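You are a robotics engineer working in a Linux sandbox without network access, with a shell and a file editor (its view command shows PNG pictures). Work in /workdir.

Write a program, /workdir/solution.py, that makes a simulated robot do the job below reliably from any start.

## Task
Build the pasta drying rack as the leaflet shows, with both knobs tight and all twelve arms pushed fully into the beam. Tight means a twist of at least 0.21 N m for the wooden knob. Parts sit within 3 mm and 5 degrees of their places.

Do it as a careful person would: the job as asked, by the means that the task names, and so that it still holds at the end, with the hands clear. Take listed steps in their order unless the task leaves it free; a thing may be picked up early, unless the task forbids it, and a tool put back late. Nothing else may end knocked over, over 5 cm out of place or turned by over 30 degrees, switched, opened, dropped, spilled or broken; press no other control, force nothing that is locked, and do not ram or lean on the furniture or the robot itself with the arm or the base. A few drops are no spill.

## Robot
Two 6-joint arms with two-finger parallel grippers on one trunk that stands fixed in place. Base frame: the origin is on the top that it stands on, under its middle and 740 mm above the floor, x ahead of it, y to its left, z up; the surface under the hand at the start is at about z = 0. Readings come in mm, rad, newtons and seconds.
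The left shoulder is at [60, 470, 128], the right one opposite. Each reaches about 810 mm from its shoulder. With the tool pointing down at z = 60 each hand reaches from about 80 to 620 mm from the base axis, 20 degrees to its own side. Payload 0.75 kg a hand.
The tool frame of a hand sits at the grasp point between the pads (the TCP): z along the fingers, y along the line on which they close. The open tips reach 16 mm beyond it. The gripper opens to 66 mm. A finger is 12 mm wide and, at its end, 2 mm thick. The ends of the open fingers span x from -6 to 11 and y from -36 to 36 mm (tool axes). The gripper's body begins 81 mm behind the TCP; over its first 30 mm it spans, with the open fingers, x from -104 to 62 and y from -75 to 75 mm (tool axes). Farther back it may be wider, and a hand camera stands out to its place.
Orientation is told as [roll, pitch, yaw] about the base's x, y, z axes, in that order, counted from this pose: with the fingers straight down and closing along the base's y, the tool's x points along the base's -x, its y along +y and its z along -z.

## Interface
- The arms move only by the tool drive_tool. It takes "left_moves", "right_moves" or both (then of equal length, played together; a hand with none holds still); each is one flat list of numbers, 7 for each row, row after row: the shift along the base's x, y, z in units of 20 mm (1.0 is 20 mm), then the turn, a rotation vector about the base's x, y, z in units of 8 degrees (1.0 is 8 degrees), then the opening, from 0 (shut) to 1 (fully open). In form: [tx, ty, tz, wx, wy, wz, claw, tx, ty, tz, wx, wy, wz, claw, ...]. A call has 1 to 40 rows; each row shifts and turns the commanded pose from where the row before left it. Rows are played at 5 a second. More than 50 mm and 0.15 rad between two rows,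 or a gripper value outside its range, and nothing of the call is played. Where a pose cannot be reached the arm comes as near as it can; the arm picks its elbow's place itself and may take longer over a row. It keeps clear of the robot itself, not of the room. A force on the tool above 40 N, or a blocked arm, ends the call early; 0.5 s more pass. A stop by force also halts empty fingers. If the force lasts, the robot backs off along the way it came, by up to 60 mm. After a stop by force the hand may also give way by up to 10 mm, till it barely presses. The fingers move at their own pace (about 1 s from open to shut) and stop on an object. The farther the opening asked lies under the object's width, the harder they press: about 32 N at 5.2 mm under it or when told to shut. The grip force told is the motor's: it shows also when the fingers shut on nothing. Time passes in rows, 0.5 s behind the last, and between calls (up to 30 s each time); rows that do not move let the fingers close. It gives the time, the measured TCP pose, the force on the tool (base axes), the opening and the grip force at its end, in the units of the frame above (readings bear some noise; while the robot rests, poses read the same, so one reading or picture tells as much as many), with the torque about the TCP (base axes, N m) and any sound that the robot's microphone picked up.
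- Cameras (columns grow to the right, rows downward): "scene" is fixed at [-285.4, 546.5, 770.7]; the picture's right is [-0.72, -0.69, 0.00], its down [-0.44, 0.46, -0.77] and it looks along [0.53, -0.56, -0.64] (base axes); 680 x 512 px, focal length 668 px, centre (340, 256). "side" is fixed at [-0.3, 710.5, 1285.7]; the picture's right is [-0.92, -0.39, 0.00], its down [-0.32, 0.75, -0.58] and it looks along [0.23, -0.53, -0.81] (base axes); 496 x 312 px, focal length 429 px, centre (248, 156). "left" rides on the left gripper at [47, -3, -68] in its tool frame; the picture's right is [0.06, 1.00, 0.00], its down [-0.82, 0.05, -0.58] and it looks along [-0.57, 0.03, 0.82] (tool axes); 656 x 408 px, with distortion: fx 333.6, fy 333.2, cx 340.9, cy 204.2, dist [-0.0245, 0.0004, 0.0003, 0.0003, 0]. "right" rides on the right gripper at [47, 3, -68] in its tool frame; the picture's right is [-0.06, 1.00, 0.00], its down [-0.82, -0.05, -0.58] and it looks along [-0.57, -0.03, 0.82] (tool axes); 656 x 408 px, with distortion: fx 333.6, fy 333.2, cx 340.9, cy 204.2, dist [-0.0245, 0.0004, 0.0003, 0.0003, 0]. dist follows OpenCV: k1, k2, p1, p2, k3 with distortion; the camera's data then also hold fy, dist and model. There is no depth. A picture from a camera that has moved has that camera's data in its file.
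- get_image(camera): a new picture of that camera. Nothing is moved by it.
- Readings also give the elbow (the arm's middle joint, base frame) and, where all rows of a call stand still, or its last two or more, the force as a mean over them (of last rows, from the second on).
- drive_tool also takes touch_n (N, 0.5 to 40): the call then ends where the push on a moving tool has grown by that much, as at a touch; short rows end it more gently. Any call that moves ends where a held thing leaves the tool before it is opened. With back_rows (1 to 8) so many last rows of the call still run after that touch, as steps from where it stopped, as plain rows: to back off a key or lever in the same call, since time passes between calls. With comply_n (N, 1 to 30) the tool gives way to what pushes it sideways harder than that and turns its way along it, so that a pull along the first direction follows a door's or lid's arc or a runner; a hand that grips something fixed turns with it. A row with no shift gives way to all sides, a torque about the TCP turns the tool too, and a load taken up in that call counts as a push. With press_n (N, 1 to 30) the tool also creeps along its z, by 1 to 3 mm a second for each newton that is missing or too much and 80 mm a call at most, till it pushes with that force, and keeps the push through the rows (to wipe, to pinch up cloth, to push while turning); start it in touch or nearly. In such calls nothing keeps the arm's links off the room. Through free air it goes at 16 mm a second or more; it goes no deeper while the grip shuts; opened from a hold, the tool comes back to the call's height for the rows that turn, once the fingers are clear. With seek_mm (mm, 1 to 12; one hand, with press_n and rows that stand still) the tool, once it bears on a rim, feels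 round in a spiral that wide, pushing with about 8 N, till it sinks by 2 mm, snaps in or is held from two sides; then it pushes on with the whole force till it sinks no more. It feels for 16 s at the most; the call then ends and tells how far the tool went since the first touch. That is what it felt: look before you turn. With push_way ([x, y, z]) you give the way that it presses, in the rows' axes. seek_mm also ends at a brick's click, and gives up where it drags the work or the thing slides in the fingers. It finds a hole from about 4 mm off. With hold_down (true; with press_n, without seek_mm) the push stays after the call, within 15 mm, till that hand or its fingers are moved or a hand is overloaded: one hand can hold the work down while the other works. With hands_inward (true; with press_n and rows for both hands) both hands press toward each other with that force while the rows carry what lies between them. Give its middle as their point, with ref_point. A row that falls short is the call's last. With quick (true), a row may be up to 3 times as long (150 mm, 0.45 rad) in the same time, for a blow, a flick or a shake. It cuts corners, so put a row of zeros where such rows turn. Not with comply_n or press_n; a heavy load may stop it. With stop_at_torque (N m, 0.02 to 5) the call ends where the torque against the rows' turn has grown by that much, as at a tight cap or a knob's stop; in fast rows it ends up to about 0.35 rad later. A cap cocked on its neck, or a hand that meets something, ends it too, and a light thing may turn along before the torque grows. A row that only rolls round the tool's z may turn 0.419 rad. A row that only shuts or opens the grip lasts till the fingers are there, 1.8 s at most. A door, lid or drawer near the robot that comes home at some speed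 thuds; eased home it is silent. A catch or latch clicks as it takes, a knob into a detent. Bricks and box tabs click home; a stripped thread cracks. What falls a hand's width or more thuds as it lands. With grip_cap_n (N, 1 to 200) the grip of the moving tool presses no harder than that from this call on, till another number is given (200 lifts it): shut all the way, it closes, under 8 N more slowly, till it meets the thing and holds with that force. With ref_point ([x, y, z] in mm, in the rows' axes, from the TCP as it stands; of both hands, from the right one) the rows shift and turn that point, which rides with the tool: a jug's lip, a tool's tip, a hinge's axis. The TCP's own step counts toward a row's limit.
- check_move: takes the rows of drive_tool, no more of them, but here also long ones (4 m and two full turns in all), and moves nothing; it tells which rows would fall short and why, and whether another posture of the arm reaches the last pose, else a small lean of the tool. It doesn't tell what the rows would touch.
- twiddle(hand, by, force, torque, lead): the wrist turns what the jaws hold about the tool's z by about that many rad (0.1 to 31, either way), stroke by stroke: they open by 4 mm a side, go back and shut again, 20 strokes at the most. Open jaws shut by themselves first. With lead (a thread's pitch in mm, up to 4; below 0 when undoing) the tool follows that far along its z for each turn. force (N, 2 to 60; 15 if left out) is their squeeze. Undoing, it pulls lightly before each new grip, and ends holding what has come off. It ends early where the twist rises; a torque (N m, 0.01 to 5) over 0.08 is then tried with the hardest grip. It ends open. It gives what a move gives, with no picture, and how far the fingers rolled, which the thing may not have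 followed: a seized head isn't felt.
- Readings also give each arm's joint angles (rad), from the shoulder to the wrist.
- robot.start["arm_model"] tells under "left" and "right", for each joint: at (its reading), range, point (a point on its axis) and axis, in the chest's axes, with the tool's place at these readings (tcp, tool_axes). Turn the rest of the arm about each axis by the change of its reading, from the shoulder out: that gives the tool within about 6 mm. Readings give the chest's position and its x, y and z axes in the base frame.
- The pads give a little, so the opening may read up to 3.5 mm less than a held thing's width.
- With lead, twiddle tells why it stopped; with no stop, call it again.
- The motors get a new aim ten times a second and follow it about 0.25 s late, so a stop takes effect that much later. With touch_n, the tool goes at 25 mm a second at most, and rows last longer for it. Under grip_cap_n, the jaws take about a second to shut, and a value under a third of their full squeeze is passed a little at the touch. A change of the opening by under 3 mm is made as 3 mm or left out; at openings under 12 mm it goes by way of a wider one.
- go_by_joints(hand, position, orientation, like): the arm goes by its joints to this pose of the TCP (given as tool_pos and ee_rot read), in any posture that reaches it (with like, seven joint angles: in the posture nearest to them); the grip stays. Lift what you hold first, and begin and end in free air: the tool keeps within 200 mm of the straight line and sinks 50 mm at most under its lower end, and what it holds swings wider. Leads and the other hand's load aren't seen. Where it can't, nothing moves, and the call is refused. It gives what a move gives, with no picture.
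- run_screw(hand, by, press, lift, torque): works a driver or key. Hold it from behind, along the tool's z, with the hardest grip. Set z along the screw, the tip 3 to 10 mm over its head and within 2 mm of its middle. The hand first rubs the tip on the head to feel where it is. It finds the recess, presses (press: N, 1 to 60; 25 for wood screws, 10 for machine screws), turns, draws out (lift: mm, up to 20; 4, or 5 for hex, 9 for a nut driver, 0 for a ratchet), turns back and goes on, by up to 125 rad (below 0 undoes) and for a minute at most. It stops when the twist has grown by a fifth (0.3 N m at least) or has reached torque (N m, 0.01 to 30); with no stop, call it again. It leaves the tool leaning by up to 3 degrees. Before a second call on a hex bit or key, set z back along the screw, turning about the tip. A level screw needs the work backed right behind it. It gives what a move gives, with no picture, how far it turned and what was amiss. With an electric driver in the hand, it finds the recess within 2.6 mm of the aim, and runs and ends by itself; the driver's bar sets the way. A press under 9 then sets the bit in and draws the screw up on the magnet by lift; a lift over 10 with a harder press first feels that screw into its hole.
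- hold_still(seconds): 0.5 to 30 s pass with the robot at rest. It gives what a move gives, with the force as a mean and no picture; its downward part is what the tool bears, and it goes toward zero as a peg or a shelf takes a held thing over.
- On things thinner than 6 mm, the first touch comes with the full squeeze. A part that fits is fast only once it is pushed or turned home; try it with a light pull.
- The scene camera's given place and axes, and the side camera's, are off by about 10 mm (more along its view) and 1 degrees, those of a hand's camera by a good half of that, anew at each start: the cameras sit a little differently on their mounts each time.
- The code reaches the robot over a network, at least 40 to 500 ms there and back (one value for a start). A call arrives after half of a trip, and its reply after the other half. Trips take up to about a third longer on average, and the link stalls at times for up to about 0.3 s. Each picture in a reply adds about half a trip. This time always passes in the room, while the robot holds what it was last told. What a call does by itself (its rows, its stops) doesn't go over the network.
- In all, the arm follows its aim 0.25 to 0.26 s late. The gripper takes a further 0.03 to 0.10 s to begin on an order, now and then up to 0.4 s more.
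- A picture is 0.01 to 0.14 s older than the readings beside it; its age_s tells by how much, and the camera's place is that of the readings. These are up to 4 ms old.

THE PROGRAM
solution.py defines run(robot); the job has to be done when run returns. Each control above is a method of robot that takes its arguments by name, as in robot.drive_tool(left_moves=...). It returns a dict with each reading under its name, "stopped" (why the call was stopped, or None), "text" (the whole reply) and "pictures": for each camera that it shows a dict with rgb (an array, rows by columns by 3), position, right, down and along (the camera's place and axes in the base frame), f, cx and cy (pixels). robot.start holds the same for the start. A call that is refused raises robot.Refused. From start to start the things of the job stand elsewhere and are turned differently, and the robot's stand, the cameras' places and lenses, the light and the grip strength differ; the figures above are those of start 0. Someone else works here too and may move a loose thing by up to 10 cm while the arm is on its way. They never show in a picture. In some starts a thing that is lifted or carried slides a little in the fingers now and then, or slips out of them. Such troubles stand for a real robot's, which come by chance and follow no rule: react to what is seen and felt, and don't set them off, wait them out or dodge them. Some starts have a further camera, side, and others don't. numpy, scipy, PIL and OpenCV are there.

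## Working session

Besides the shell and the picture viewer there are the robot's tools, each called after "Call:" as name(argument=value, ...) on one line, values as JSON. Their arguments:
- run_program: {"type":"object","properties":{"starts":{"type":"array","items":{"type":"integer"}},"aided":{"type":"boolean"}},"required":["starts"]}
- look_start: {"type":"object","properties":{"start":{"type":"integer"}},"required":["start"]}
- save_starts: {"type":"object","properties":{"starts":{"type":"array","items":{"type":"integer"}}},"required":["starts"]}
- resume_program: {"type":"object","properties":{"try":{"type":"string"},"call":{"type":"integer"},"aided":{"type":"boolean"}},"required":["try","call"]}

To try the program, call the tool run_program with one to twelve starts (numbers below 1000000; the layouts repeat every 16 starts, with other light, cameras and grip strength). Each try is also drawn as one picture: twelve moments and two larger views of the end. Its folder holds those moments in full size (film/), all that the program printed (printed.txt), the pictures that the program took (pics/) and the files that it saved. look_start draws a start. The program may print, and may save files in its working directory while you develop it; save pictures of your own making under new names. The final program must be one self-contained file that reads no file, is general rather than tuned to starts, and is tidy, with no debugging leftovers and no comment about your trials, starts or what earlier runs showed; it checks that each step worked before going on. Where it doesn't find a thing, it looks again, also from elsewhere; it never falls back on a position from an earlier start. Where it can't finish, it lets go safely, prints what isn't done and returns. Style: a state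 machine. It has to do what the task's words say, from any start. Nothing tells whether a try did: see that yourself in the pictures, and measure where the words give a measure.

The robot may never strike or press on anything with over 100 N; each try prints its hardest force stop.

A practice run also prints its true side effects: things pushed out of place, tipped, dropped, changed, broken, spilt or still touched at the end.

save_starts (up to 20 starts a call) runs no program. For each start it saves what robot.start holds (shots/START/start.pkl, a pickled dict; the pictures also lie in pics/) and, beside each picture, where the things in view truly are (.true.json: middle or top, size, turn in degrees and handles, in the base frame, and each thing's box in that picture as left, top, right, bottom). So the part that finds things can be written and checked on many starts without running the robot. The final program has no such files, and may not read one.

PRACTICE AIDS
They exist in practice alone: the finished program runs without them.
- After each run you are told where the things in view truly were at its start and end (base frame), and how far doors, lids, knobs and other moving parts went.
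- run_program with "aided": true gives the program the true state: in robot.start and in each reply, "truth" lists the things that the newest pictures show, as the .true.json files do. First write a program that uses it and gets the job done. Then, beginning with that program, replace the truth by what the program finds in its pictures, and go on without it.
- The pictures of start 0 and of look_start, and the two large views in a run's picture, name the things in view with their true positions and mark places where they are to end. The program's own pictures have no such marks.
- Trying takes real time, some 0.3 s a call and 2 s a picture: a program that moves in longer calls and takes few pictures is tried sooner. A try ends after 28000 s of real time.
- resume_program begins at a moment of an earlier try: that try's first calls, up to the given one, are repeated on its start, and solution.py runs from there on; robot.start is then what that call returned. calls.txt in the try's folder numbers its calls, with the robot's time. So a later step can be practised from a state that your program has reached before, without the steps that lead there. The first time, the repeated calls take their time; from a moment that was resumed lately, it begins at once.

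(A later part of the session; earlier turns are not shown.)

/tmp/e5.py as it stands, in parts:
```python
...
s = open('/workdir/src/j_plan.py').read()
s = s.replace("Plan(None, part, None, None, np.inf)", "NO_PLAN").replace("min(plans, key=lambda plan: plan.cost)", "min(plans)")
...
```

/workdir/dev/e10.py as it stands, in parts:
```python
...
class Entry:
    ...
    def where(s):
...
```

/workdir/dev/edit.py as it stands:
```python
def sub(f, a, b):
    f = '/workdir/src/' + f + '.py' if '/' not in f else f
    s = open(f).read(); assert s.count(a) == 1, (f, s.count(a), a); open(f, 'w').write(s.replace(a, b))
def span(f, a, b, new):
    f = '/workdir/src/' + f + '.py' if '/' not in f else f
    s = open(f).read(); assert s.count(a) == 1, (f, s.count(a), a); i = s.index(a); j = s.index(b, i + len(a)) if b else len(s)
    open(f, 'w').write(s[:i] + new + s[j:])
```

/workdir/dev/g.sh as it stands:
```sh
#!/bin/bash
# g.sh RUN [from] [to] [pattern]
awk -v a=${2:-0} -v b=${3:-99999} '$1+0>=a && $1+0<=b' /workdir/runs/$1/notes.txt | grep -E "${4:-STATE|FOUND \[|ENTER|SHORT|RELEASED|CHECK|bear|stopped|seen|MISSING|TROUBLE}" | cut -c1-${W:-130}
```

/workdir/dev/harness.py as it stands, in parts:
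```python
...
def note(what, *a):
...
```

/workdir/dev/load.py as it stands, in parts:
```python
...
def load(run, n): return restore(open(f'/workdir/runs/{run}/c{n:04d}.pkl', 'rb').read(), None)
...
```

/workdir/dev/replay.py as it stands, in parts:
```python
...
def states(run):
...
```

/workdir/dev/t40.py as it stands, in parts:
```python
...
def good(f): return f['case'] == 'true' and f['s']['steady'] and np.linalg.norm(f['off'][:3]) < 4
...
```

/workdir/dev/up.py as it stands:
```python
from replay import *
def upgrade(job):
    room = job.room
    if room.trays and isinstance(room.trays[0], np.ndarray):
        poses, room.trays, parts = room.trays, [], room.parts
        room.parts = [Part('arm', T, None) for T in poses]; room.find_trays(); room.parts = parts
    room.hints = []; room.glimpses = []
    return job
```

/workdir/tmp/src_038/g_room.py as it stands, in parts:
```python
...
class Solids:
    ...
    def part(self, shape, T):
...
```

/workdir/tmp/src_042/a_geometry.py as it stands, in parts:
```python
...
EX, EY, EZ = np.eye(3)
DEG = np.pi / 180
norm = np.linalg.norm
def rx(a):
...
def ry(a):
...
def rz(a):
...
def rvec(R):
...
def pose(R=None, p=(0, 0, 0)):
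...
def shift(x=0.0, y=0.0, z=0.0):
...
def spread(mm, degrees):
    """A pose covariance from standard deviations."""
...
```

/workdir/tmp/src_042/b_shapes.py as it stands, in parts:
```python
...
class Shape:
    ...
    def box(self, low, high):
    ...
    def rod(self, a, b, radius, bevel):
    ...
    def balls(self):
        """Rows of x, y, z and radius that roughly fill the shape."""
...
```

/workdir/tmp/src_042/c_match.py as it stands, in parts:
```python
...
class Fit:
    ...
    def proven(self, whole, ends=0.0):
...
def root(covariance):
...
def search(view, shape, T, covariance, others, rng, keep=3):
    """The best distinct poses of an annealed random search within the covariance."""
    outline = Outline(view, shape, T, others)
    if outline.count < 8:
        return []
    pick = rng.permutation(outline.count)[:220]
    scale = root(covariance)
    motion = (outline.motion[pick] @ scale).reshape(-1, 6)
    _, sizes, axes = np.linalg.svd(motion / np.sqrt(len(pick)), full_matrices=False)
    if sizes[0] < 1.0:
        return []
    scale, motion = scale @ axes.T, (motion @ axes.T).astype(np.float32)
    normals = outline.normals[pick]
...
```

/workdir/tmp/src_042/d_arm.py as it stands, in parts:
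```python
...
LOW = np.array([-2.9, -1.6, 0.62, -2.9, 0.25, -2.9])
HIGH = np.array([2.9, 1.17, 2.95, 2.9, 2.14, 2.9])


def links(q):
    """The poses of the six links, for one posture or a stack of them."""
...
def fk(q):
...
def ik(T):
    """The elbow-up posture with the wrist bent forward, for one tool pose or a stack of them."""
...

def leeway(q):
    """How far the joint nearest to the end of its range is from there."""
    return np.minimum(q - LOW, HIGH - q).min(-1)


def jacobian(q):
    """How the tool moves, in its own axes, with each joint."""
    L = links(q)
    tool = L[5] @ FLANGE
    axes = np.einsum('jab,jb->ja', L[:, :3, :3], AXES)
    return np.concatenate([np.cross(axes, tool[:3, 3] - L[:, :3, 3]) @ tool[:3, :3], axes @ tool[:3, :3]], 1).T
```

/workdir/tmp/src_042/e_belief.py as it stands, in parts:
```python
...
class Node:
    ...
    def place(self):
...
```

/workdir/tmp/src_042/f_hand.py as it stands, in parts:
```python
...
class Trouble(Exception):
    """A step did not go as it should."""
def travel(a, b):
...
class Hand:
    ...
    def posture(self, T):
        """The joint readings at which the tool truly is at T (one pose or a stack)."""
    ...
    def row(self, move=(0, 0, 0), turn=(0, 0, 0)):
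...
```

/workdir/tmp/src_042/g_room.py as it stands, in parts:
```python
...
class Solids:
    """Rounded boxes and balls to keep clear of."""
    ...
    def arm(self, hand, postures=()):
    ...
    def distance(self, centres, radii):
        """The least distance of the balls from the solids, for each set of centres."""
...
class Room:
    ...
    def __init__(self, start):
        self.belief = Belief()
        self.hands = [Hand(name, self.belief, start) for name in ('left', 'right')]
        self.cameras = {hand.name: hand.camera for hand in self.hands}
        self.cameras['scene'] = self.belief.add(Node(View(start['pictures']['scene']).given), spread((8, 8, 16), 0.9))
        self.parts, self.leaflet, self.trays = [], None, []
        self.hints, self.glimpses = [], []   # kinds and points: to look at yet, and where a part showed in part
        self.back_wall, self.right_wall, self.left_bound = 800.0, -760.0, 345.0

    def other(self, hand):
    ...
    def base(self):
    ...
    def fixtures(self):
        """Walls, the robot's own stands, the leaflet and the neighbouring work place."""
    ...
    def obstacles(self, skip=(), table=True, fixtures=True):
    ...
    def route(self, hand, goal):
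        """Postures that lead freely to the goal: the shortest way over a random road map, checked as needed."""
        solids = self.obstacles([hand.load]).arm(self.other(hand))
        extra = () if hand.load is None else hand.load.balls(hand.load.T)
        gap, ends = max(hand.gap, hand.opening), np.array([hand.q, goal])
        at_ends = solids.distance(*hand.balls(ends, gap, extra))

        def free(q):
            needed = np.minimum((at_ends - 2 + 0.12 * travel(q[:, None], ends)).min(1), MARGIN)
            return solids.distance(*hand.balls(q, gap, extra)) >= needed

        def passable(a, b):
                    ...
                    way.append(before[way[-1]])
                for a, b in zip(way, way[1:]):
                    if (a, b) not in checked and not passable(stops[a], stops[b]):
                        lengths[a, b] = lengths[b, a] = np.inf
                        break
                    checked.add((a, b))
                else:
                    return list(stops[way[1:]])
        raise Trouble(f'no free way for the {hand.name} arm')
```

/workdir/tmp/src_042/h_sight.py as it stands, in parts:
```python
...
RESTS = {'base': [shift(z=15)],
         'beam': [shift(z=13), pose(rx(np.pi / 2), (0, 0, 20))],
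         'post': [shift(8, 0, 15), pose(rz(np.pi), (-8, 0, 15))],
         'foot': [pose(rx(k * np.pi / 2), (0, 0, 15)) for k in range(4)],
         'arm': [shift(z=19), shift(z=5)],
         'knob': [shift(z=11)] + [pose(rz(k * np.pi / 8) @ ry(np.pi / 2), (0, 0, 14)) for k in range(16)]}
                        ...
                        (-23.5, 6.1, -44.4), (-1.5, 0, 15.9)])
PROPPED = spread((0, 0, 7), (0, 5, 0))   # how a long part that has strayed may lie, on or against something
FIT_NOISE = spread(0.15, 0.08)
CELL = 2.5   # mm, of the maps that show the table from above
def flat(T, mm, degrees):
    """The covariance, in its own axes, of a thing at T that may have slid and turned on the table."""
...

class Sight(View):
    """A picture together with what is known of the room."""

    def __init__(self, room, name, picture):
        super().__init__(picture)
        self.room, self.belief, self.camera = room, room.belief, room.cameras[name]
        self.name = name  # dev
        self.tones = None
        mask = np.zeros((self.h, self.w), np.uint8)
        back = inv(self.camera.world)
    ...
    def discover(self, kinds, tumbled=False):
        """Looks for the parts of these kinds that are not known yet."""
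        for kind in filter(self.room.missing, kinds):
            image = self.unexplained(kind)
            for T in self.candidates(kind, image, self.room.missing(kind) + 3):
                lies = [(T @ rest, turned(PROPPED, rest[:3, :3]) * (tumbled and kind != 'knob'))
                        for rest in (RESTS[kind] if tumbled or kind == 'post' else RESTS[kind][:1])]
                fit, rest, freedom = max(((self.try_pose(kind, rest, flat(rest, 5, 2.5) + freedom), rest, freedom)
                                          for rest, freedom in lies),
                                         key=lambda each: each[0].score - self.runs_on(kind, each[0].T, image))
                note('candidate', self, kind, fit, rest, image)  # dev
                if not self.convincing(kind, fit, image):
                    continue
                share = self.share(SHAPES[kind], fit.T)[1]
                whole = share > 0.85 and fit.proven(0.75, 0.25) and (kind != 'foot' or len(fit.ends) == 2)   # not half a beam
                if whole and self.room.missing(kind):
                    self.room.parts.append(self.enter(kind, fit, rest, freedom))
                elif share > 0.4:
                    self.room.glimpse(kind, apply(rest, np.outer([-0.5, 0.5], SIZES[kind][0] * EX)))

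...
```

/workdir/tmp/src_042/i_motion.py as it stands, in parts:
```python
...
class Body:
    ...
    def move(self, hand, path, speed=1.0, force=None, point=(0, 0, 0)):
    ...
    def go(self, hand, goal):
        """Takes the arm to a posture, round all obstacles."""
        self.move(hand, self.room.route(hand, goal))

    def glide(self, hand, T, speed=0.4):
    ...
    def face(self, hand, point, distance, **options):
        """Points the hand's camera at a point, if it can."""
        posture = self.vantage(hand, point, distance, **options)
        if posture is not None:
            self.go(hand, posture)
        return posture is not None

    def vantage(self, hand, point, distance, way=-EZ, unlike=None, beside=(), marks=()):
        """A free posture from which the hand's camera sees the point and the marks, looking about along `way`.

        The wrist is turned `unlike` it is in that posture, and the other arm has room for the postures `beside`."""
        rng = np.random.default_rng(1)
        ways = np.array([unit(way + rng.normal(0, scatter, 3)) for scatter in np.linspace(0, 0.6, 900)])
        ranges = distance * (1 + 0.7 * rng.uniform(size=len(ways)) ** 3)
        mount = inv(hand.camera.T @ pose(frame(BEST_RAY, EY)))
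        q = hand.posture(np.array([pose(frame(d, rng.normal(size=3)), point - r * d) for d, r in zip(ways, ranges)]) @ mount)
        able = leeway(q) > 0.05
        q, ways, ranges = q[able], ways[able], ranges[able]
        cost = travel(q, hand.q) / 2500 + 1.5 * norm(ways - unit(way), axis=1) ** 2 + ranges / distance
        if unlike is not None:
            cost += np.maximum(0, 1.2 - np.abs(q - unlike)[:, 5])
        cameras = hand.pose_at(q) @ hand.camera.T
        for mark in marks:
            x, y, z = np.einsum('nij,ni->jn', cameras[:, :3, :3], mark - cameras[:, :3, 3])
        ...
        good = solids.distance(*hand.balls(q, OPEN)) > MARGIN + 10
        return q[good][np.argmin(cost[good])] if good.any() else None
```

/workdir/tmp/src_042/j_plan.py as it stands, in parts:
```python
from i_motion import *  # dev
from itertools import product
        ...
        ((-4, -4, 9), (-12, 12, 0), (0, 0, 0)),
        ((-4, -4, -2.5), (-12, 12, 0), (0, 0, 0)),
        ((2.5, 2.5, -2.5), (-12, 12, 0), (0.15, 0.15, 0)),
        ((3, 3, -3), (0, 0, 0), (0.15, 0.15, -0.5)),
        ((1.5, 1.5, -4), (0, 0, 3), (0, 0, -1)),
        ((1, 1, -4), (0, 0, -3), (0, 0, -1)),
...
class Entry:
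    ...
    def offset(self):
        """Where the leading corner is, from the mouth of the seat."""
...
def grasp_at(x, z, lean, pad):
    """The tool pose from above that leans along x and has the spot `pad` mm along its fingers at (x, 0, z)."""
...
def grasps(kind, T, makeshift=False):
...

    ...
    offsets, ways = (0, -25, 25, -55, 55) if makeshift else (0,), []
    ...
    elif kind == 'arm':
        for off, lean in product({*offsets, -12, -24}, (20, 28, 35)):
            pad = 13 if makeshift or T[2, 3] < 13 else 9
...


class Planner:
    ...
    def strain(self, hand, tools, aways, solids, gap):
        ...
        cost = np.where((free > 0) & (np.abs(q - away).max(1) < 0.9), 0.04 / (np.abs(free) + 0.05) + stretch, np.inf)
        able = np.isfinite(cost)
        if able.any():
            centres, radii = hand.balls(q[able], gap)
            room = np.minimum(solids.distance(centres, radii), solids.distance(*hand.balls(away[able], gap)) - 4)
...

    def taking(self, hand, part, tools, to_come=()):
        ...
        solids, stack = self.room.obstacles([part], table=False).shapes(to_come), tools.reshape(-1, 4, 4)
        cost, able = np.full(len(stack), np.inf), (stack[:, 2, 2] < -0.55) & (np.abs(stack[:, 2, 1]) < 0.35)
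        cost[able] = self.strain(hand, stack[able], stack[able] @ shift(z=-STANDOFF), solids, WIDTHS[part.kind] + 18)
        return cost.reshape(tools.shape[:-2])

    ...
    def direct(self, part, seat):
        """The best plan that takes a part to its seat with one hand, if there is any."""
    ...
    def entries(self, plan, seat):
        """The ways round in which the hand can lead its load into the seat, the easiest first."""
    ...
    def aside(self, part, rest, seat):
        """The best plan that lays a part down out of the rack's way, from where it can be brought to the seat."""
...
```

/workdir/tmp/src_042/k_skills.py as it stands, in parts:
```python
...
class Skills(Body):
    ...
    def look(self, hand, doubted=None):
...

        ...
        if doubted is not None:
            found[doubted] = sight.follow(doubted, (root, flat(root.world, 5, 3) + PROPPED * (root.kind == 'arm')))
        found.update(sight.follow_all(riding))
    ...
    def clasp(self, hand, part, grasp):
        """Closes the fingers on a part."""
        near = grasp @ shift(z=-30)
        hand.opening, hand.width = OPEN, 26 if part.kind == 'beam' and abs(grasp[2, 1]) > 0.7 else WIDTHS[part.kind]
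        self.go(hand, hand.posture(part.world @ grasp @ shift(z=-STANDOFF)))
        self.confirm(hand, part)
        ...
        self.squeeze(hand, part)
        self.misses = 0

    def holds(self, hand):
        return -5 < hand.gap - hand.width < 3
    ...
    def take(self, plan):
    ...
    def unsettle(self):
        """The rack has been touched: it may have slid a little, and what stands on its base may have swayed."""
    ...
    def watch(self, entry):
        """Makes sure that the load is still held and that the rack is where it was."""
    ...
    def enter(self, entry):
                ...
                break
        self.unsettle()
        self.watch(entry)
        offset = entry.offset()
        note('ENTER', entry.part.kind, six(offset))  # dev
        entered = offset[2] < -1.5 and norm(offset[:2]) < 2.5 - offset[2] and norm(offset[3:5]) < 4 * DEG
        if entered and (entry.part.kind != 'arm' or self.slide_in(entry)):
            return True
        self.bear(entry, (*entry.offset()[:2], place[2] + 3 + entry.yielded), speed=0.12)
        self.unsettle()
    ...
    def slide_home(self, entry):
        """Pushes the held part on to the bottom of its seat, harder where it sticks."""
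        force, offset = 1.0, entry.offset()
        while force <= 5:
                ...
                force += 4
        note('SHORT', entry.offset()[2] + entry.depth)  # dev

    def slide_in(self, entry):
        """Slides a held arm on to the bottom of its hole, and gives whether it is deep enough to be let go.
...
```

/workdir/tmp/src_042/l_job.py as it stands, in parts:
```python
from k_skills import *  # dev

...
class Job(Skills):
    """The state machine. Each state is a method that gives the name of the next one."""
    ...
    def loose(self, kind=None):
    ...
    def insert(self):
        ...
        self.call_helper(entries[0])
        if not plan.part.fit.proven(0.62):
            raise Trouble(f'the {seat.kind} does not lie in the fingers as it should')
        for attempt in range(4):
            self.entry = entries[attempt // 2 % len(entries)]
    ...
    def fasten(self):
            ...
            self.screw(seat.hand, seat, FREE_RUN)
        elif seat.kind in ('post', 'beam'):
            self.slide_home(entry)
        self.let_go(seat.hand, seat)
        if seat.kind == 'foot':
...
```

```bash
cd /workdir && cat > dev/e9.py <<'E'
from edit import *
# deeper dip of a post, and no letting go of one that has not sunk
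sub('j_plan', """        ((-4, -4, -2.5), (-12, 12, 0), (0, 0, 0)),
        ((2.5, 2.5, -2.5), (-12, 12, 0), (0.15, 0.15, 0)),
        ((3, 3, -3), (0, 0, 0), (0.15, 0.15, -0.5)),
""", """        ((-4, -4, -4), (-12, 12, 0), (0, 0, 0)),
        ((2.5, 2.5, -4.5), (-12, 12, 0), (0.15, 0.15, -0.3)),
        ((3, 3, -4), (0, 0, 0), (0.15, 0.15, -0.3)),
""")
sub('k_skills', """        if entered and (entry.part.kind != 'arm' or self.slide_in(entry)):
            return True
""", """        slide = {'arm': self.slide_in, 'post': self.slide_home, 'beam': self.slide_home}.get(entry.part.kind)
        if entered and (slide is None or slide(entry)):
            return True
""")
sub('k_skills', '''        """Pushes the held part on to the bottom of its seat, harder where it sticks."""
''', '''        """Pushes the held part on into its seat, harder where it sticks. Gives whether it is deep enough to be let go."""
''')
sub('k_skills', """        note('SHORT', entry.offset()[2] + entry.depth)  # dev
""", """        self.unsettle()
        self.watch(entry)
        note('SHORT', entry.offset()[2] + entry.depth)  # dev
        return -entry.offset()[2] > (14 if entry.part.kind == 'post' else 5)
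""")
sub('l_job', """        elif seat.kind in ('post', 'beam'):
            self.slide_home(entry)
""", "")
sub('l_job', """        if not plan.part.fit.proven(0.62):
            raise Trouble(f'the {seat.kind} does not lie in the fingers as it should')
""", "")
# parts that lie on others
sub('h_sight', """PROPPED = spread((0, 0, 7), (0, 5, 0))   # how a long part that has strayed may lie, on or against something
""", "")
sub('h_sight', """class Sight(View):
""", '''def propped(T):
    """The covariance, in its own axes, of a long thing at T that may lie on or against something."""
    lift, tip = np.r_[7 * T[2, :3], 0, 0, 0], np.r_[0, 0, 0, 5 * DEG * np.cross(T[2, :3], EX)]
    return np.outer(lift, lift) + np.outer(tip, tip)


def lies(kind, T, tumbled):
    """The poses in which a part may lie at a place T of the table, and the freedom that it has in each."""
    if not tumbled:
        return [(T @ rest, 0.0) for rest in RESTS[kind][:2 if kind == 'post' else 1]]
    if kind in ('knob', 'base'):
        return [(T @ rest, 0.0) for rest in RESTS[kind]]
    return [(shift(z=up) @ T @ rest, propped(rest)) for rest in RESTS[kind] for up in (0, 20)]


class Sight(View):
''')
span('h_sight', """                lies = [(T @ rest, turned""", "                fit, rest, freedom = max", "")
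sub('h_sight', "for rest, freedom in lies),", "for rest, freedom in lies(kind, T, tumbled)),")
sub('k_skills', "flat(root.world, 5, 3) + PROPPED * (root.kind == 'arm')))", "flat(root.world, 5, 3) + propped(root.world) * (root.kind not in ('knob', 'base'))))")
# shunning grasps that failed
sub('g_room', """        self.back_wall, self.right_wall, self.left_bound""", """        self.shunned = []   # tool poses at which a grasp has failed
        self.back_wall, self.right_wall, self.left_bound""")
sub('k_skills', """        near = grasp @ shift(z=-30)
""", """        near = grasp @ shift(z=-30)
        self.room.shunned.append(part.world @ grasp)
""")
sub('k_skills', """        self.misses = 0

""", """        self.room.shunned.pop()
        self.misses = 0

""")
sub('j_plan', """        able = np.isfinite(cost)
        if able.any():
            centres, radii""", """        for T in self.room.shunned:
            cost += 2.5 * np.exp(-(((tools - T) * [3.5, 3.5, 3.5, 0.04]) ** 2).sum((1, 2)))
        able = np.isfinite(cost)
        if able.any():
            centres, radii""")
# canted grasps of arms
span('j_plan', "        for off, lean in product({*offsets, -12, -24}, (20, 28, 35)):", "    else:\n        height", """        for off, lean, cant in product({*offsets, -12, -24}, (20, 28, 35), (0, -15, 15)):
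            tool = grasp_at(20 + off, max(5 - T[2, 3], 0), lean, 13 if makeshift or T[2, 3] < 13 else 9)
            ways.append((pose(rx(cant * DEG)) @ tool, abs(lean - 35) / 30 + abs(off) / 15 + abs(cant) / 30))
""")
E
cd dev && PYTHONPATH=. python3 e9.py && cat > t44.py <<'E'
from up import *
for run, n in (('042_start33', 1115), ('042_start42', 959), ('042_start43', 1121), ('042_start40', 1027)):
    st = [s for s in states(run) if s[0] <= n and s[1] in ('fetch', 'set_aside')][-1]
    job = load(run, st[0]); job.room.shunned = []
    p = job.plan; h = p.hand
    def clear(p):
        out = []
        for back in (0, 30, 70):
            q = h.posture(p.part.world @ p.approach @ shift(z=-back))
            (c,), r = h.balls(q[None], 28)
            d = np.array([job.room.fixtures().distance(c[i:i + 1], r[i:i + 1]) for i in range(len(r))]); d[:4] = 99
            i = d.argmin(); out.append('%d:%.0f r%.0f z%.0f' % (i, d[i], norm((c[i] - h.stand.place)[:2]) - r[i], c[i, 2]))
        return out, q
    print(run, st, p.part.place.round(), 'tool z', (p.part.world @ p.approach)[:3, 2], *clear(p))
    p2 = job.planner.direct(p.part, job.seat)
    if p2: print('   now', p2.cost, (p.part.world @ p2.approach)[:3, 2], *clear(p2))
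E
python3 t44.py; cd ..; W=150 dev/g.sh 042_start40 128 166 'STATE|TROUBLE'; grep -h "follow .* arm" runs/042_start*/notes.txt | wc -l
```

```text
042_start33 (1108, 'fetch', 'arm', '18') [ 237. -502.   19.] tool z [-0.05 -0.57 -0.82] ['14:21 r116 z108', '41:31 r128 z98', '41:43 r132 z131'] [ 0.47 -0.27  2.5  -0.48  1.36  2.37]
   now 0.8727272026610293 [-0.05 -0.57 -0.82] ['14:21 r116 z108', '41:31 r128 z98', '41:43 r132 z131'] [ 0.47 -0.27  2.5  -0.48  1.36  2.37]
042_start42 (953, 'fetch', 'arm', '17') [ 243. -569.   19.] tool z [-0.04 -0.57 -0.82] ['14:34 r129 z108', '14:37 r125 z133', '14:49 r122 z166'] [ 0.15 -0.34  2.56 -0.57  1.21  2.13]
   now 0.8846271777170294 [-0.04 -0.57 -0.82] ['14:34 r129 z108', '14:37 r125 z133', '14:49 r122 z166'] [ 0.15 -0.34  2.56 -0.57  1.21  2.13]
042_start43 (1118, 'fetch', 'arm', '18') [ 222. -559.   19.] tool z [ 0.14 -0.45 -0.88] ['20:10 r179 z164', '14:15 r96 z141', '14:26 r84 z177'] [ 0.12 -0.67  2.71 -0.56  1.05  1.73]
   now 1.3100927198180232 [ 0.14 -0.45 -0.88] ['20:10 r179 z164', '14:15 r96 z141', '14:26 r84 z177'] [ 0.12 -0.67  2.71 -0.56  1.05  1.73]
042_start40 (1024, 'set_aside', 'arm', '18') [ 204. -536.   16.] tool z [-0.04 -0.6  -0.8 ] ['14:0 r94 z109', '14:2 r87 z133', '41:14 r100 z130'] [ 0.21 -0.5   2.69 -0.65  1.24  2.14]
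   now 1.519332233791188 [-0.25 -0.59 -0.77] ['14:8 r102 z110', '41:16 r113 z99', '41:33 r121 z129'] [ 0.36 -0.19  2.49 -0.47  1.39  2.12]
129 STATE check foot 1
131 STATE choose foot 1
131 STATE fetch post 2
141 STATE insert post 2
142 TROUBLE no free way for the right arm
142 STATE recover post 2
154 STATE choose post 2
154 STATE fetch post 2
164 STATE insert post 2
165 TROUBLE no free way for the right arm
165 STATE recover post 2
7313
```

```bash
cd /workdir && cat > dev/e26.py <<'E'
def main(robot, job):
    job = Job(robot); rng = np.random.default_rng(0); out = []
    for k in range(420):
        h = job.room.hands[int(k % 6 > 0)]
        bearing = rng.uniform(-1.2, 1.2); z = rng.choice([20, 30, 30, 60, 100])
        yaw = rng.choice([np.pi / 2, -np.pi / 2, rng.uniform(-np.pi, np.pi)]) + rng.normal(0, 0.4)
        R = rz(bearing + yaw) @ rx(rng.choice([0, 0, 15, -15]) * DEG) @ ry(np.pi - rng.uniform(-40, 40) * DEG)
        Ts = np.array([pose(R, rz(bearing) @ (r, 0, z - 128)) for r in 310 - 6 * np.arange(33)])
        q = ik(Ts)
        if leeway(q[0]) < 0: continue
        T = np.concatenate([fk(np.linspace(h.q, q[0], 9)[:-1]), Ts])
        rows = [h.row(B[:3, 3] - A[:3, 3], rvec(B[:3, :3] @ A[:3, :3].T)) for A, B in zip(T, T[1:])]
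        for r in rows: r[-1] = 28 / 66
        try: text = robot.robot.check_move(**{h.name + '_moves': sum(rows, [])})['text']
        except robot.Refused as x: text = 'REFUSED ' + str(x)
        out.append((h.name, T, text))
    pickle.dump(out, open('checks.pkl', 'wb')); print(len(out), out[1][2][:500])
E
python3 dev/build.py dev/e26.py
```

```text
2530 lines
```

Call:
resume_program(try="042_start42", call=1)

```text
start 42: the program ran to its end; ended at 6 s after 0 calls; force stops 0; side effects: none; picture: runs/043_start42/film.png
truly, at the start (base frame, mm): rack base middle [388.0, -146.0, 15.0], turned -83.0 degrees; cross foot middle [149.0, -191.0, 15.0], turned -101.0 degrees; rack post middle [379.0, -52.0, 15.0], turned -90.0 degrees; cross foot middle [333.0, -445.0, 15.0], turned 8.0 degrees; rack post middle [377.0, -314.0, 15.0], turned -87.0 degrees; rack beam middle [263.0, 28.0, 13.0], turned -97.0 degrees; drying arm middle [362.0, 179.0, 19.0], turned -73.0 degrees; drying arm middle [400.0, 190.0, 19.0], turned -73.0 degrees; drying arm middle [439.0, 202.0, 19.0], turned -73.0 degrees; drying arm middle [477.0, 214.0, 19.0], turned -73.0 degrees; drying arm middle [515.0, 226.0, 19.0], turned -73.0 degrees; drying arm middle [553.0, 237.0, 19.0], turned -73.0 degrees; drying arm middle [197.0, -568.0, 19.0], turned -94.0 degrees; drying arm middle [236.0, -570.0, 19.0], turned -94.0 degrees; drying arm middle [276.0, -573.0, 19.0], turned -94.0 degrees; drying arm middle [316.0, -576.0, 19.0], turned -94.0 degrees
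truly, at the end (base frame, mm): rack base middle [388.0, -146.0, 15.0], turned -83.0 degrees; cross foot middle [149.0, -191.0, 15.0], turned -101.0 degrees; rack post middle [379.0, -52.0, 15.0], turned -90.0 degrees; cross foot middle [333.0, -445.0, 15.0], turned 8.0 degrees; rack post middle [377.0, -314.0, 15.0], turned -87.0 degrees; rack beam middle [263.0, 28.0, 13.0], turned -97.0 degrees; drying arm middle [362.0, 179.0, 19.0], turned -73.0 degrees; drying arm middle [400.0, 190.0, 19.0], turned -73.0 degrees; drying arm middle [439.0, 202.0, 19.0], turned -73.0 degrees; drying arm middle [477.0, 214.0, 19.0], turned -73.0 degrees; drying arm middle [515.0, 226.0, 19.0], turned -73.0 degrees; drying arm middle [553.0, 237.0, 19.0], turned -73.0 degrees; drying arm middle [197.0, -568.0, 19.0], turned -94.0 degrees; drying arm middle [236.0, -570.0, 19.0], turned -94.0 degrees; drying arm middle [276.0, -573.0, 19.0], turned -94.0 degrees; drying arm middle [316.0, -576.0, 19.0], turned -94.0 degrees
e 2511, in main
    job = Job(robot); rng = np.random.default_rng(0); out = []
  File "solution.py", line 2179, in __init__
    super().__init__(robot)
    ~~~~~~~~~~~~~~~~^^^^^^^
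  File "solution.py", line 1346, in __init__
    self.robot, self.room = robot, Room(robot.start)
                                   ~~~~^^^^^^^^^^^^^
  File "solution.py", line 923, in __init__
    self.hands = [Hand(name, self.belief, start) for name in ('left', 'right')]
                  ~~~~^^^^^^^^^^^^^^^^^^^^^^^^^^
  File "solution.py", line 730, in __init__
    mount = inv(self.tool.world) @ View(start['pictures'][name]).given
                                        ~~~~~~~~~~~~~~~~~^^^^^^
KeyError: 'left'

calls 0 real 0 s, cpu 0 s
```

```bash
cd /workdir && sed -i 's/job = Job(robot); rng/[h.read(robot.start) for h in job.room.hands]; rng/; s/np.linspace(h.q, q\[0\], 9)/np.linspace(h.aim, q[0], 9)/' dev/e26.py && ls runs/042_start42/c00[012]* && python3 dev/build.py dev/e26.py $(ls runs/042_start42/c00[12]* | head -1)
```

```text
runs/042_start42/c0000.pkl
runs/042_start42/c0022.pkl
runs/042_start42/c0024.pkl
runs/042_start42/c0026.pkl
runs/042_start42/c0029.pkl
2530 lines
```

Call:
resume_program(try="042_start42", call=22)

```text
start 42: the program ran to its end; ended at 136 s after 405 calls; force stops 0; side effects: none; picture: runs/044_start42/film.png
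truly, at the start (base frame, mm): rack base middle [388.0, -146.0, 15.0], turned -83.0 degrees; cross foot middle [149.0, -191.0, 15.0], turned -101.0 degrees; rack post middle [379.0, -52.0, 15.0], turned -90.0 degrees; cross foot middle [333.0, -445.0, 15.0], turned 8.0 degrees; rack post middle [377.0, -314.0, 15.0], turned -87.0 degrees; rack beam middle [263.0, 28.0, 13.0], turned -97.0 degrees; drying arm middle [362.0, 179.0, 19.0], turned -73.0 degrees; drying arm middle [400.0, 190.0, 19.0], turned -73.0 degrees; drying arm middle [439.0, 202.0, 19.0], turned -73.0 degrees; drying arm middle [477.0, 214.0, 19.0], turned -73.0 degrees; drying arm middle [515.0, 226.0, 19.0], turned -73.0 degrees; drying arm middle [553.0, 237.0, 19.0], turned -73.0 degrees; drying arm middle [197.0, -568.0, 19.0], turned -94.0 degrees; drying arm middle [236.0, -570.0, 19.0], turned -94.0 degrees; drying arm middle [276.0, -573.0, 19.0], turned -94.0 degrees; drying arm middle [316.0, -576.0, 19.0], turned -94.0 degrees
truly, at the end (base frame, mm): rack base middle [388.0, -146.0, 15.0], turned -83.0 degrees; cross foot middle [149.0, -191.0, 15.0], turned -101.0 degrees; rack post middle [379.0, -52.0, 15.0], turned -90.0 degrees; cross foot middle [333.0, -445.0, 15.0], turned 8.0 degrees; rack post middle [377.0, -314.0, 15.0], turned -87.0 degrees; rack beam middle [263.0, 28.0, 13.0], turned -97.0 degrees; drying arm middle [362.0, 179.0, 19.0], turned -73.0 degrees; drying arm middle [400.0, 190.0, 19.0], turned -73.0 degrees; drying arm middle [439.0, 202.0, 19.0], turned -73.0 degrees; drying arm middle [477.0, 214.0, 19.0], turned -73.0 degrees; drying arm middle [515.0, 226.0, 19.0], turned -73.0 degrees; drying arm middle [553.0, 237.0, 19.0], turned -73.0 degrees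; drying arm middle [197.0, -568.0, 19.0], turned -94.0 degrees; drying arm middle [236.0, -570.0, 19.0], turned -94.0 degrees; drying arm middle [276.0, -573.0, 19.0], turned -94.0 degrees; drying arm middle [316.0, -576.0, 19.0], turned -94.0 degrees
405 right hand would fall short: row 36, 37, 38, 39, 40 (row 36: the arm would meet the robot's body; short by 6.0 mm and 0.0 rad; no clear posture reaches the last pose from here; it does with the tool turned by [0.175, 0.436, -0.209] rad about the base axes)
calls 22 real 109 s, cpu 1 s
```

```bash
cd /workdir/dev && cat > t45.py <<'E'
from load import *
import collections
D = pickle.load(open('/workdir/runs/044_start42/checks.pkl', 'rb'))
why = collections.Counter(); B = []; FREE = []
for name, T, text in D:
    m = re.search(r'\(row (\d+): ([^;]*);( short by ([\d.]+))?', text)
    if not m: why[text[:30]] += 1; continue
    k = int(m[1]); why[m[2][:40], k > 9] += 1
    if k > 9:
        FREE.append(ik(T[k - 2]))
        if 'body' in m[2]: B.append(ik(T[k - 1]))
print(why); B = np.array(B); FREE = np.array(FREE); pickle.dump((B, FREE), open('/workdir/tmp/bound.pkl', 'wb'))
job = load('042_start42', 0); h = job.room.hands[1]
c, r = h.balls(B, 28); c = c - (60, -470, 0)
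S = Solids(); S.rod((0, 0, 0), (0, 0, 70), 100); S.box((-200, -85, -20), (85, 85, 0), radius=22)
d = S.distance(c[:, 7:], r[7:]); print('model clearance at boundary', np.percentile(d, [0, 5, 25, 50, 75, 95, 100]))
T = fk(B); rad = np.column_stack([T[:, :2, 3] / norm(T[:, :2, 3], axis=1)[:, None], 0 * d])
inw = -np.einsum('nij,ni->nj', T[:, :3, :3], rad)
for i in list(np.argsort(-d)[:14]) + list(np.argsort(d)[:5]): print('%.0f r%.0f z%.0f b%.1f' % (d[i], norm(T[i, :2, 3]), T[i, 2, 3] + 128, np.arctan2(T[i, 1, 3], T[i, 0, 3])), inw[i], B[i])
E
python3 t45.py
```

```text
Counter({("the arm would meet the robot's body", True): 381, 'every row is in reach': 24})
model clearance at boundary [-38.11  -3.95  11.52  19.48  24.81  29.88  34.05]
34 r166 z30 b-0.3 [ 0.56 -0.79  0.26] [-0.19 -0.18  2.53 -0.07  1.06  1.08]
33 r160 z60 b0.2 [-0.45 -0.85  0.28] [ 0.61 -0.15  2.47 -0.32  1.31  2.69]
33 r166 z20 b0.3 [-0.48 -0.84  0.25] [ 0.6  -0.06  2.53 -0.32  1.09  2.69]
33 r184 z30 b-0.1 [-0.42 -0.91 -0.03] [ 0.46 -0.11  2.59 -0.6   1.06  2.96]
32 r178 z30 b-0.5 [-0.58 -0.81  0.06] [-0.38 -0.29  2.61 -0.1   0.89  2.35]
32 r178 z30 b0.4 [-0.54  0.84  0.04] [ 0.83 -0.18  2.59 -0.45  1.01 -1.41]
31 r172 z60 b0.7 [-0.14  0.99  0.1 ] [ 0.19 -0.17  2.52  0.48  1.26 -2.54]
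31 r154 z100 b0.8 [-0.41  0.91  0.09] [ 0.57 -0.52  2.51  0.18  1.28 -2.28]
31 r202 z30 b-0.3 [-0.23 -0.96 -0.16] [-0.84 -0.14  2.62  0.7   0.97  0.8 ]
31 r214 z20 b-0.4 [-0.29  0.93 -0.23] [-0.55 -0.31  2.7   0.32  0.56 -2.26]
31 r160 z60 b0.2 [-0.01  0.96  0.28] [ 0.56 -0.18  2.48 -0.29  1.28 -1.03]
31 r208 z20 b-0.1 [ 0.2  -0.96 -0.2 ] [-0.53 -0.18  2.66  0.69  0.8   0.43]
31 r196 z20 b0.8 [-0.13 -0.99 -0.05] [ 0.42 -0.17  2.61  0.51  0.87  0.95]
31 r160 z60 b0.4 [ 0.04 -0.96  0.27] [ 0.84 -0.16  2.47 -0.33  1.3   2.16]
-38 r136 z30 b-0.3 [-1.   -0.04  0.05] [ 0.05 -0.41  2.73 -0.28  0.98 -2.66]
-36 r154 z60 b-0.1 [-0.98  0.03 -0.18] [ 0.29 -0.62  2.75 -0.38  0.99 -2.51]
-33 r178 z100 b-0.5 [-0.77  0.35 -0.54] [-0.02 -0.93  2.81 -0.59  0.93 -1.98]
-32 r184 z100 b-0.0 [-0.85 -0.15 -0.51] [ 0.31 -0.9   2.78 -0.43  0.84 -2.8 ]
-29 r178 z60 b1.1 [-0.65 -0.58 -0.49] [ 0.87 -0.84  2.9   0.3   0.62  2.04]
```

```bash
cd /workdir/dev && cat > t46.py <<'E'
from load import *
B, FREE = pickle.load(open('/workdir/tmp/bound.pkl', 'rb'))
job = load('042_start42', 0); h = job.room.hands[1]
c, r = h.balls(B, 28); c = c - (60, -470, 0)
res = []
for z0 in (0, 40, 80, 110):
  for z1 in range(70, 200, 15):
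    if z1 <= z0: continue
    S = Solids(); S.rod((0, 0, z0), (0, 0, z1), 100)
    d = S.distance(c[:, 13:], r[13:]); p = np.percentile(d, [5, 25, 50, 75, 100]); res.append((p[4] - p[1], z0, z1, p))
for x in sorted(res, key=lambda x: x[0])[:6]: print(x)
S = Solids(); S.rod((0, 0, 0), (0, 0, 70), 100)
each = np.array([S.distance(c[:, i:i + 1], r[i:i + 1]) for i in range(len(r))]).T; each[:, :13] = 99
for i in np.unique(each.argmin(1)): print(i, r[i], (each.argmin(1) == i).sum(), np.percentile(each.min(1)[each.argmin(1) == i], [0, 25, 50, 75, 100]))
print([ (i, round(each[:, i].min())) for i in range(13, len(r))])
print('upper arm balls', [(i, S.distance(c[:, i:i + 1], r[i:i + 1]).min().round()) for i in range(13)])
E
python3 t46.py
```

```text
(np.float64(21.61402684318432), 40, 70, array([-0.53, 14.56, 21.83, 26.57, 36.17]))
(np.float64(21.850994212131695), 0, 70, array([-0.53, 14.16, 21.83, 26.57, 36.01]))
(np.float64(25.6706511974663), 0, 85, array([-6.97, 10.34, 17.78, 24.1 , 36.01]))
(np.float64(25.828014855445332), 40, 85, array([-6.97, 10.34, 17.78, 24.1 , 36.17]))
(np.float64(28.87606943476564), 80, 85, array([-6.97, 10.34, 17.83, 24.11, 39.22]))
(np.float64(29.275065786282397), 0, 100, array([-14.6 ,   6.74,  15.02,  22.42,  36.01]))
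14 33.0 77 [ 6.43 18.73 22.79 26.4  33.22]
16 33.0 74 [ 4.5  15.6  19.99 24.5  33.9 ]
17 16.0 17 [-23.39  -0.78   0.61   6.96  19.31]
20 35.0 34 [-38.11 -19.22   8.56  13.63  32.24]
23 3.0 3 [ 8.74 10.74 12.74 14.5  16.25]
24 3.0 2 [13.68 15.68 17.68 19.68 21.68]
25 4.5 1 [31.79 31.79 31.79 31.79 31.79]
26 4.5 1 [28.96 28.96 28.96 28.96 28.96]
27 4.5 7 [11.94 19.27 24.89 27.66 31.53]
28 4.5 3 [15.31 19.75 24.18 30.1  36.01]
33 8.5 1 [21.1 21.1 21.1 21.1 21.1]
34 8.5 4 [20.56 22.78 24.73 26.63 28.69]
37 12.0 7 [21.82 22.22 22.86 25.67 33.48]
38 12.0 5 [22.17 29.39 29.6  31.27 34.8 ]
39 12.0 2 [23.1  24.18 25.27 26.36 27.44]
40 12.0 1 [26.43 26.43 26.43 26.43 26.43]
41 23.0 70 [-0.17 18.3  25.61 29.12 35.77]
42 23.0 72 [-0.91 16.47 23.97 27.32 32.23]
[(13, 14), (14, -4), (15, 9), (16, 1), (17, -23), (18, -1), (19, -3), (20, -38), (21, 13), (22, 12), (23, 9), (24, 7), (25, 15), (26, 13), (27, 9), (28, 7), (29, 15), (30, 16), (31, 12), (32, 8), (33, 9), (34, 14), (35, 12), (36, 7), (37, 3), (38, 7), (39, 10), (40, 2), (41, 0), (42, -2), (43, 4), (44, 3)]
upper arm balls [(0, np.float64(22.0)), (1, np.float64(70.0)), (2, np.float64(119.0)), (3, np.float64(168.0)), (4, np.float64(185.0)), (5, np.float64(205.0)), (6, np.float64(205.0)), (7, np.float64(182.0)), (8, np.float64(144.0)), (9, np.float64(103.0)), (10, np.float64(65.0)), (11, np.float64(37.0)), (12, np.float64(23.0))]
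```

```bash
cd /workdir/dev && cat > t46.py <<'E'
from load import *
from scipy.optimize import least_squares
B, FREE = pickle.load(open('/workdir/tmp/bound.pkl', 'rb'))
T = fk(B)
def clear(p):
    G = p[1:].reshape(-1, 4); G = np.concatenate([G, G * [1, -1, 1, 1]])
    c = G[:, :3] @ np.swapaxes(T[:, :3, :3], 1, 2) + T[:, None, :3, 3]
    c[..., 2] = np.maximum(c[..., 2] + p[0], 0)
    return (norm(c, axis=-1) - G[:, 3]).min(-1)
p0 = np.array([58, 0, 35, -98, 157, 0, 30, -50, 150, 3, 19, 0, 125, -50, 10, -110, 150.])
r = least_squares(lambda p: np.r_[(lambda d: d * np.where(d > 0, 3, 1))(clear(p)), 0.15 * (p - p0)], p0)
print(r.x[0], r.x[1:].reshape(-1, 4).round(), np.percentile(clear(r.x.round()), [0, 5, 25, 50, 75, 95, 100]))
E
python3 t46.py
```

```text
90.22979330475728 [[  -2.   30.  -85.  172.]
 [   0.   32.  -43.  153.]
 [   0.   31.    3.  135.]
 [ -95.   12. -156.  156.]] [-24.89 -14.86  -8.95  -4.39  -0.83   3.96   5.67]
```

```bash
cd /workdir && cat > dev/e9.py <<'E'
from edit import *
sub('d_arm', """HIGH = np.array([2.9, 1.17, 2.95, 2.9, 2.14, 2.9])
""", """HIGH = np.array([2.9, 1.17, 2.95, 2.9, 2.14, 2.9])
GUARDED = np.array([(x, side * y, z, distance) for side in (-1, 1) for x, y, z, distance in
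                    ((0, 31, 3, 142), (0, 32, -43, 160), (-2, 30, -85, 179), (-95, 12, -156, 163))])
""")
span('d_arm', "def leeway(q):", "def jacobian", '''def stand_off(q):
    """The robot keeps some points of the tool at a distance from the arm's stand. By how many mm they are farther."""
    T = fk(q)
    points = GUARDED[:, :3] @ np.swapaxes(T[..., :3, :3], -1, -2) + T[..., None, :3, 3]
    points[..., 2] = np.maximum(points[..., 2] + 90, 0)
    return (norm(points, axis=-1) - GUARDED[:, 3]).min(-1)


def leeway(q):
    """About how far a joint can turn before the posture is one that the arm cannot take."""
    return np.minimum(np.minimum(q - LOW, HIGH - q).min(-1), stand_off(q) / 250)


''')
sub('g_room', """            return solids.distance(*hand.balls(q, gap, extra)) >= needed
""", """            return (solids.distance(*hand.balls(q, gap, extra)) >= needed) & (stand_off(q) > min(*stand_off(ends), 5) - 2)
""")
E
cd dev && PYTHONPATH=. python3 e9.py && cat up.py && cat > t44.py <<'E'
from up import *
import time
for run, n in (('042_start33', 1115), ('042_start42', 959), ('042_start43', 1121), ('042_start40', 1027)):
    st = [s for s in states(run) if s[0] <= n and s[1] in ('fetch', 'set_aside')][-1]
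    job = load(run, st[0]); job.room.shunned = []
    for part in job.loose('arm'):
        t = time.time(); p = job.planner.direct(part, job.seat); how = 'direct'
        if not p: p = job.planner.aside(part, RESTS['arm'][1], job.seat); how = 'aside'
        print(run, part.place.round(), how, p.cost, '%.1fs' % (time.time() - t), *(((part.world @ p.approach)[:3, 2], p.grasp[:3, 3], stand_off(p.hand.posture(part.world @ p.approach))) if p else ()))
job = load('042_start40', 141); job.room.shunned = []
p = job.plan; e = job.planner.entries(p, job.seat); h = p.hand; goal = h.posture(e[0].hover)
print(h.q, goal, len(e), job.room.base.place, job.room.leaflet.place)
solids = job.room.obstacles([h.load]).arm(job.room.other(h)); print(solids.distance(*h.balls(np.array([h.q, goal]), h.gap, h.load.balls(h.load.T))))
try: print(len(job.room.route(h, goal)))
except Trouble as x: print(x)
print(h.name)
E
python3 t44.py; cd ..; W=150 dev/g.sh 042_start40 140 143 . | head
```

```text
from replay import *
def upgrade(job):
    room = job.room
    if room.trays and isinstance(room.trays[0], np.ndarray):
        poses, room.trays, parts = room.trays, [], room.parts
        room.parts = [Part('arm', T, None) for T in poses]; room.find_trays(); room.parts = parts
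    room.hints = []; room.glimpses = []
    return job
042_start33 [ 237. -502.   19.] aside inf 3.6s
042_start42 [ 203. -567.   19.] aside inf 3.5s
042_start42 [ 243. -569.   19.] direct 1.613167571519798 0.0s [-0.25 -0.56 -0.79] [-17.3   -2.35   8.78] 15.342672016260735
042_start43 [ 222. -559.   19.] direct 3.05548271669702 0.0s [-0.13 -0.4  -0.91] [19.74  2.45  9.16] 9.011869288471672
042_start40 [ 204. -536.   16.] aside inf 2.8s
[-1.07  0.72  0.97  0.02  1.48  2.06] [-1.07  0.66  1.29 -1.68  0.7  -1.47] 4 [ 205.57 -146.91   15.1 ] [ 508.3  -141.51    0.  ]
[39.03 31.24]
2
left
140 drive_tool {'left_moves': 1} t259.1 p[320.9, 3.0, 21.6] F[-4.6, 7.4, 2.6] M[-0.28, -0.14, 0.0] gap29.4 
141 drive_tool {'left_moves': 7} t261.0 p[320.7, 4.6, 78.7] F[1.1, -1.5, -7.8] M[-0.3, -0.14, 0.02] gap29.4 
141   residual left [ 0.03 -0.41 -0.07 -0.09 -0.04 -0.03] [ 1.   -1.   -1.   -0.93  1.    0.83] [-1.07  0.72  0.97  0.02  1.48  2.06]
141 STATE insert post 2
142 drive_tool {'left_moves': 38} t269.4 p[262.5, -168.9, 173.4] F[1.2, -0.5, 1.8] M[-0.06, -0.02, -0.38] gap29.4 
142   residual left [ 0.13 -0.19 -0.16  0.17  0.15 -0.52] [-1.  1.  1. -1. -1. -1.] [-1.07  0.66  1.29 -1.68  0.69 -1.46]
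142 TROUBLE no free way for the right arm
142 STATE recover post 2
143 drive_tool {'left_moves': 1} t272.6 p[262.1, -168.8, 171.5] F[2.3, -0.6, 2.0] M[-0.03, -0.03, -0.26] gap29.4 
```

```bash
cd /workdir && cat > dev/e9.py <<'E'
from edit import *
sub('j_plan', "(20, 28, 35), (0, -15, 15)):", "(20, 28, 35) + (0, -20) * makeshift, (0, -15, 15, -30, 30)):")
sub('j_plan', """        cost, able = np.full(len(stack), np.inf), (stack[:, 2, 2] < -0.55) & (np.abs(stack[:, 2, 1]) < 0.35)
""", """        cost = np.full(len(stack), np.inf)
        able = (stack[:, 2, 2] < -0.55) & (np.abs(stack[:, 2, 1]) < (0.55 if part.kind == 'arm' else 0.35))
""")
span('i_motion', "        posture = self.vantage(hand, point, distance, **options)", "        rng = np.random.default_rng(1)", '''        postures = self.vantages(hand, point, distance, **options)
        for _ in range(3):
            if len(postures):
                path = self.room.route(hand, postures[0])
                if path:
                    self.move(hand, path)
                    return True
                postures = postures[travel(postures, postures[0]) > 300]
        return False

    def vantages(self, hand, point, distance, way=-EZ, unlike=None, beside=(), marks=()):
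        """Free postures, the best first, from which the camera sees the point and the marks, looking about along `way`.

        The wrist is turned `unlike` it is in that posture, and the other arm has room for the postures `beside`."""
''')
sub('i_motion', "        return q[good][np.argmin(cost[good])] if good.any() else None", "        return q[good][np.argsort(cost[good])]")
sub('i_motion', """        self.move(hand, self.room.route(hand, goal))
""", """        path = self.room.route(hand, goal)
        if not path:
            raise Trouble(f'no free way for the {hand.name} arm')
        self.move(hand, path)
""")
sub('g_room', """        raise Trouble(f'no free way for the {hand.name} arm')""", """        return []""")
sub('g_room', "Postures that lead freely to the goal: the", "Postures that lead freely to the goal, if any: the")
E
cd dev && PYTHONPATH=. python3 e9.py && sed -i '/^job = load(.042_start40., 141)/,$d' t44.py && python3 t44.py; cat replay.py | head -60
```

```text
042_start33 [ 237. -502.   19.] direct 2.2845690619884342 0.0s [-0.46 -0.53 -0.71] [-17.3   -4.55   7.87] 6.519711401641956
042_start42 [ 203. -567.   19.] aside inf 4.1s
042_start42 [ 243. -569.   19.] direct 1.613167571519798 0.1s [-0.25 -0.56 -0.79] [-17.3   -2.35   8.78] 15.342672016260735
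042_start43 [ 222. -559.   19.] direct 2.452299341344898 0.0s [-0.22 -0.67 -0.71] [17.3   4.55  7.87] 4.920742563632331
042_start40 [ 204. -536.   16.] aside inf 2.8s
"""from replay import *; replay(run, hook): runs the current sources on a recorded try."""
from load import *
import load as L
class Over(BaseException): pass
class Tape:
    class Refused(Exception): pass
    def __init__(s, run, at=0):
        s.log = pickle.load(open(f'/workdir/runs/{run}/log.pkl', 'rb')); s.run = run
        shots = [k for k, c, kw, e in s.log if c == 'get_image']
        s.files = dict(zip(shots, sorted(glob.glob(f'/workdir/runs/{run}/pics/*.png'), key=lambda f: int(os.path.basename(f).split('_')[0]))[-len(shots):]))
        e = s.log[0][3]; s.start = dict(e, pictures={c: dict(p, rgb=cv2.imread(f'/workdir/runs/{run}/pics/000_{c}.png')[..., ::-1]) for c, p in e['pictures'].items()})
        s.log = {k: (c, kw, e) for k, c, kw, e in s.log}; Dev.n = at
    def __getattr__(s, name):
        def f(**kw):
            Dev.n += 1
            if Dev.n not in s.log or s.log[Dev.n][0] != name or set(kw) != set(s.log[Dev.n][1]) or kw.get('camera') != s.log[Dev.n][1].get('camera'): raise Over
            e = s.log[Dev.n][2]
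            return dict(e, pictures={c: dict(p, rgb=cv2.imread(s.files[Dev.n])[..., ::-1]) for c, p in e['pictures'].items()})
        return f
def states(run):
    return [(int(l.split()[0]), *l.split()[2:5]) for l in open(f'/workdir/runs/{run}/notes.txt') if l.split()[1:2] == ['STATE']]
def replay(run, n, hook, upgrade=None):
    """One state from the checkpoint at call n."""
    L.note = hook; job = load(run, n); job.robot = Tape(run, n)
    if upgrade: upgrade(job)
    try: return getattr(job, job.state)()
    except Trouble as t: return 'TROUBLE %s' % t
    except Over: return 'diverged at %d' % Dev.n
```

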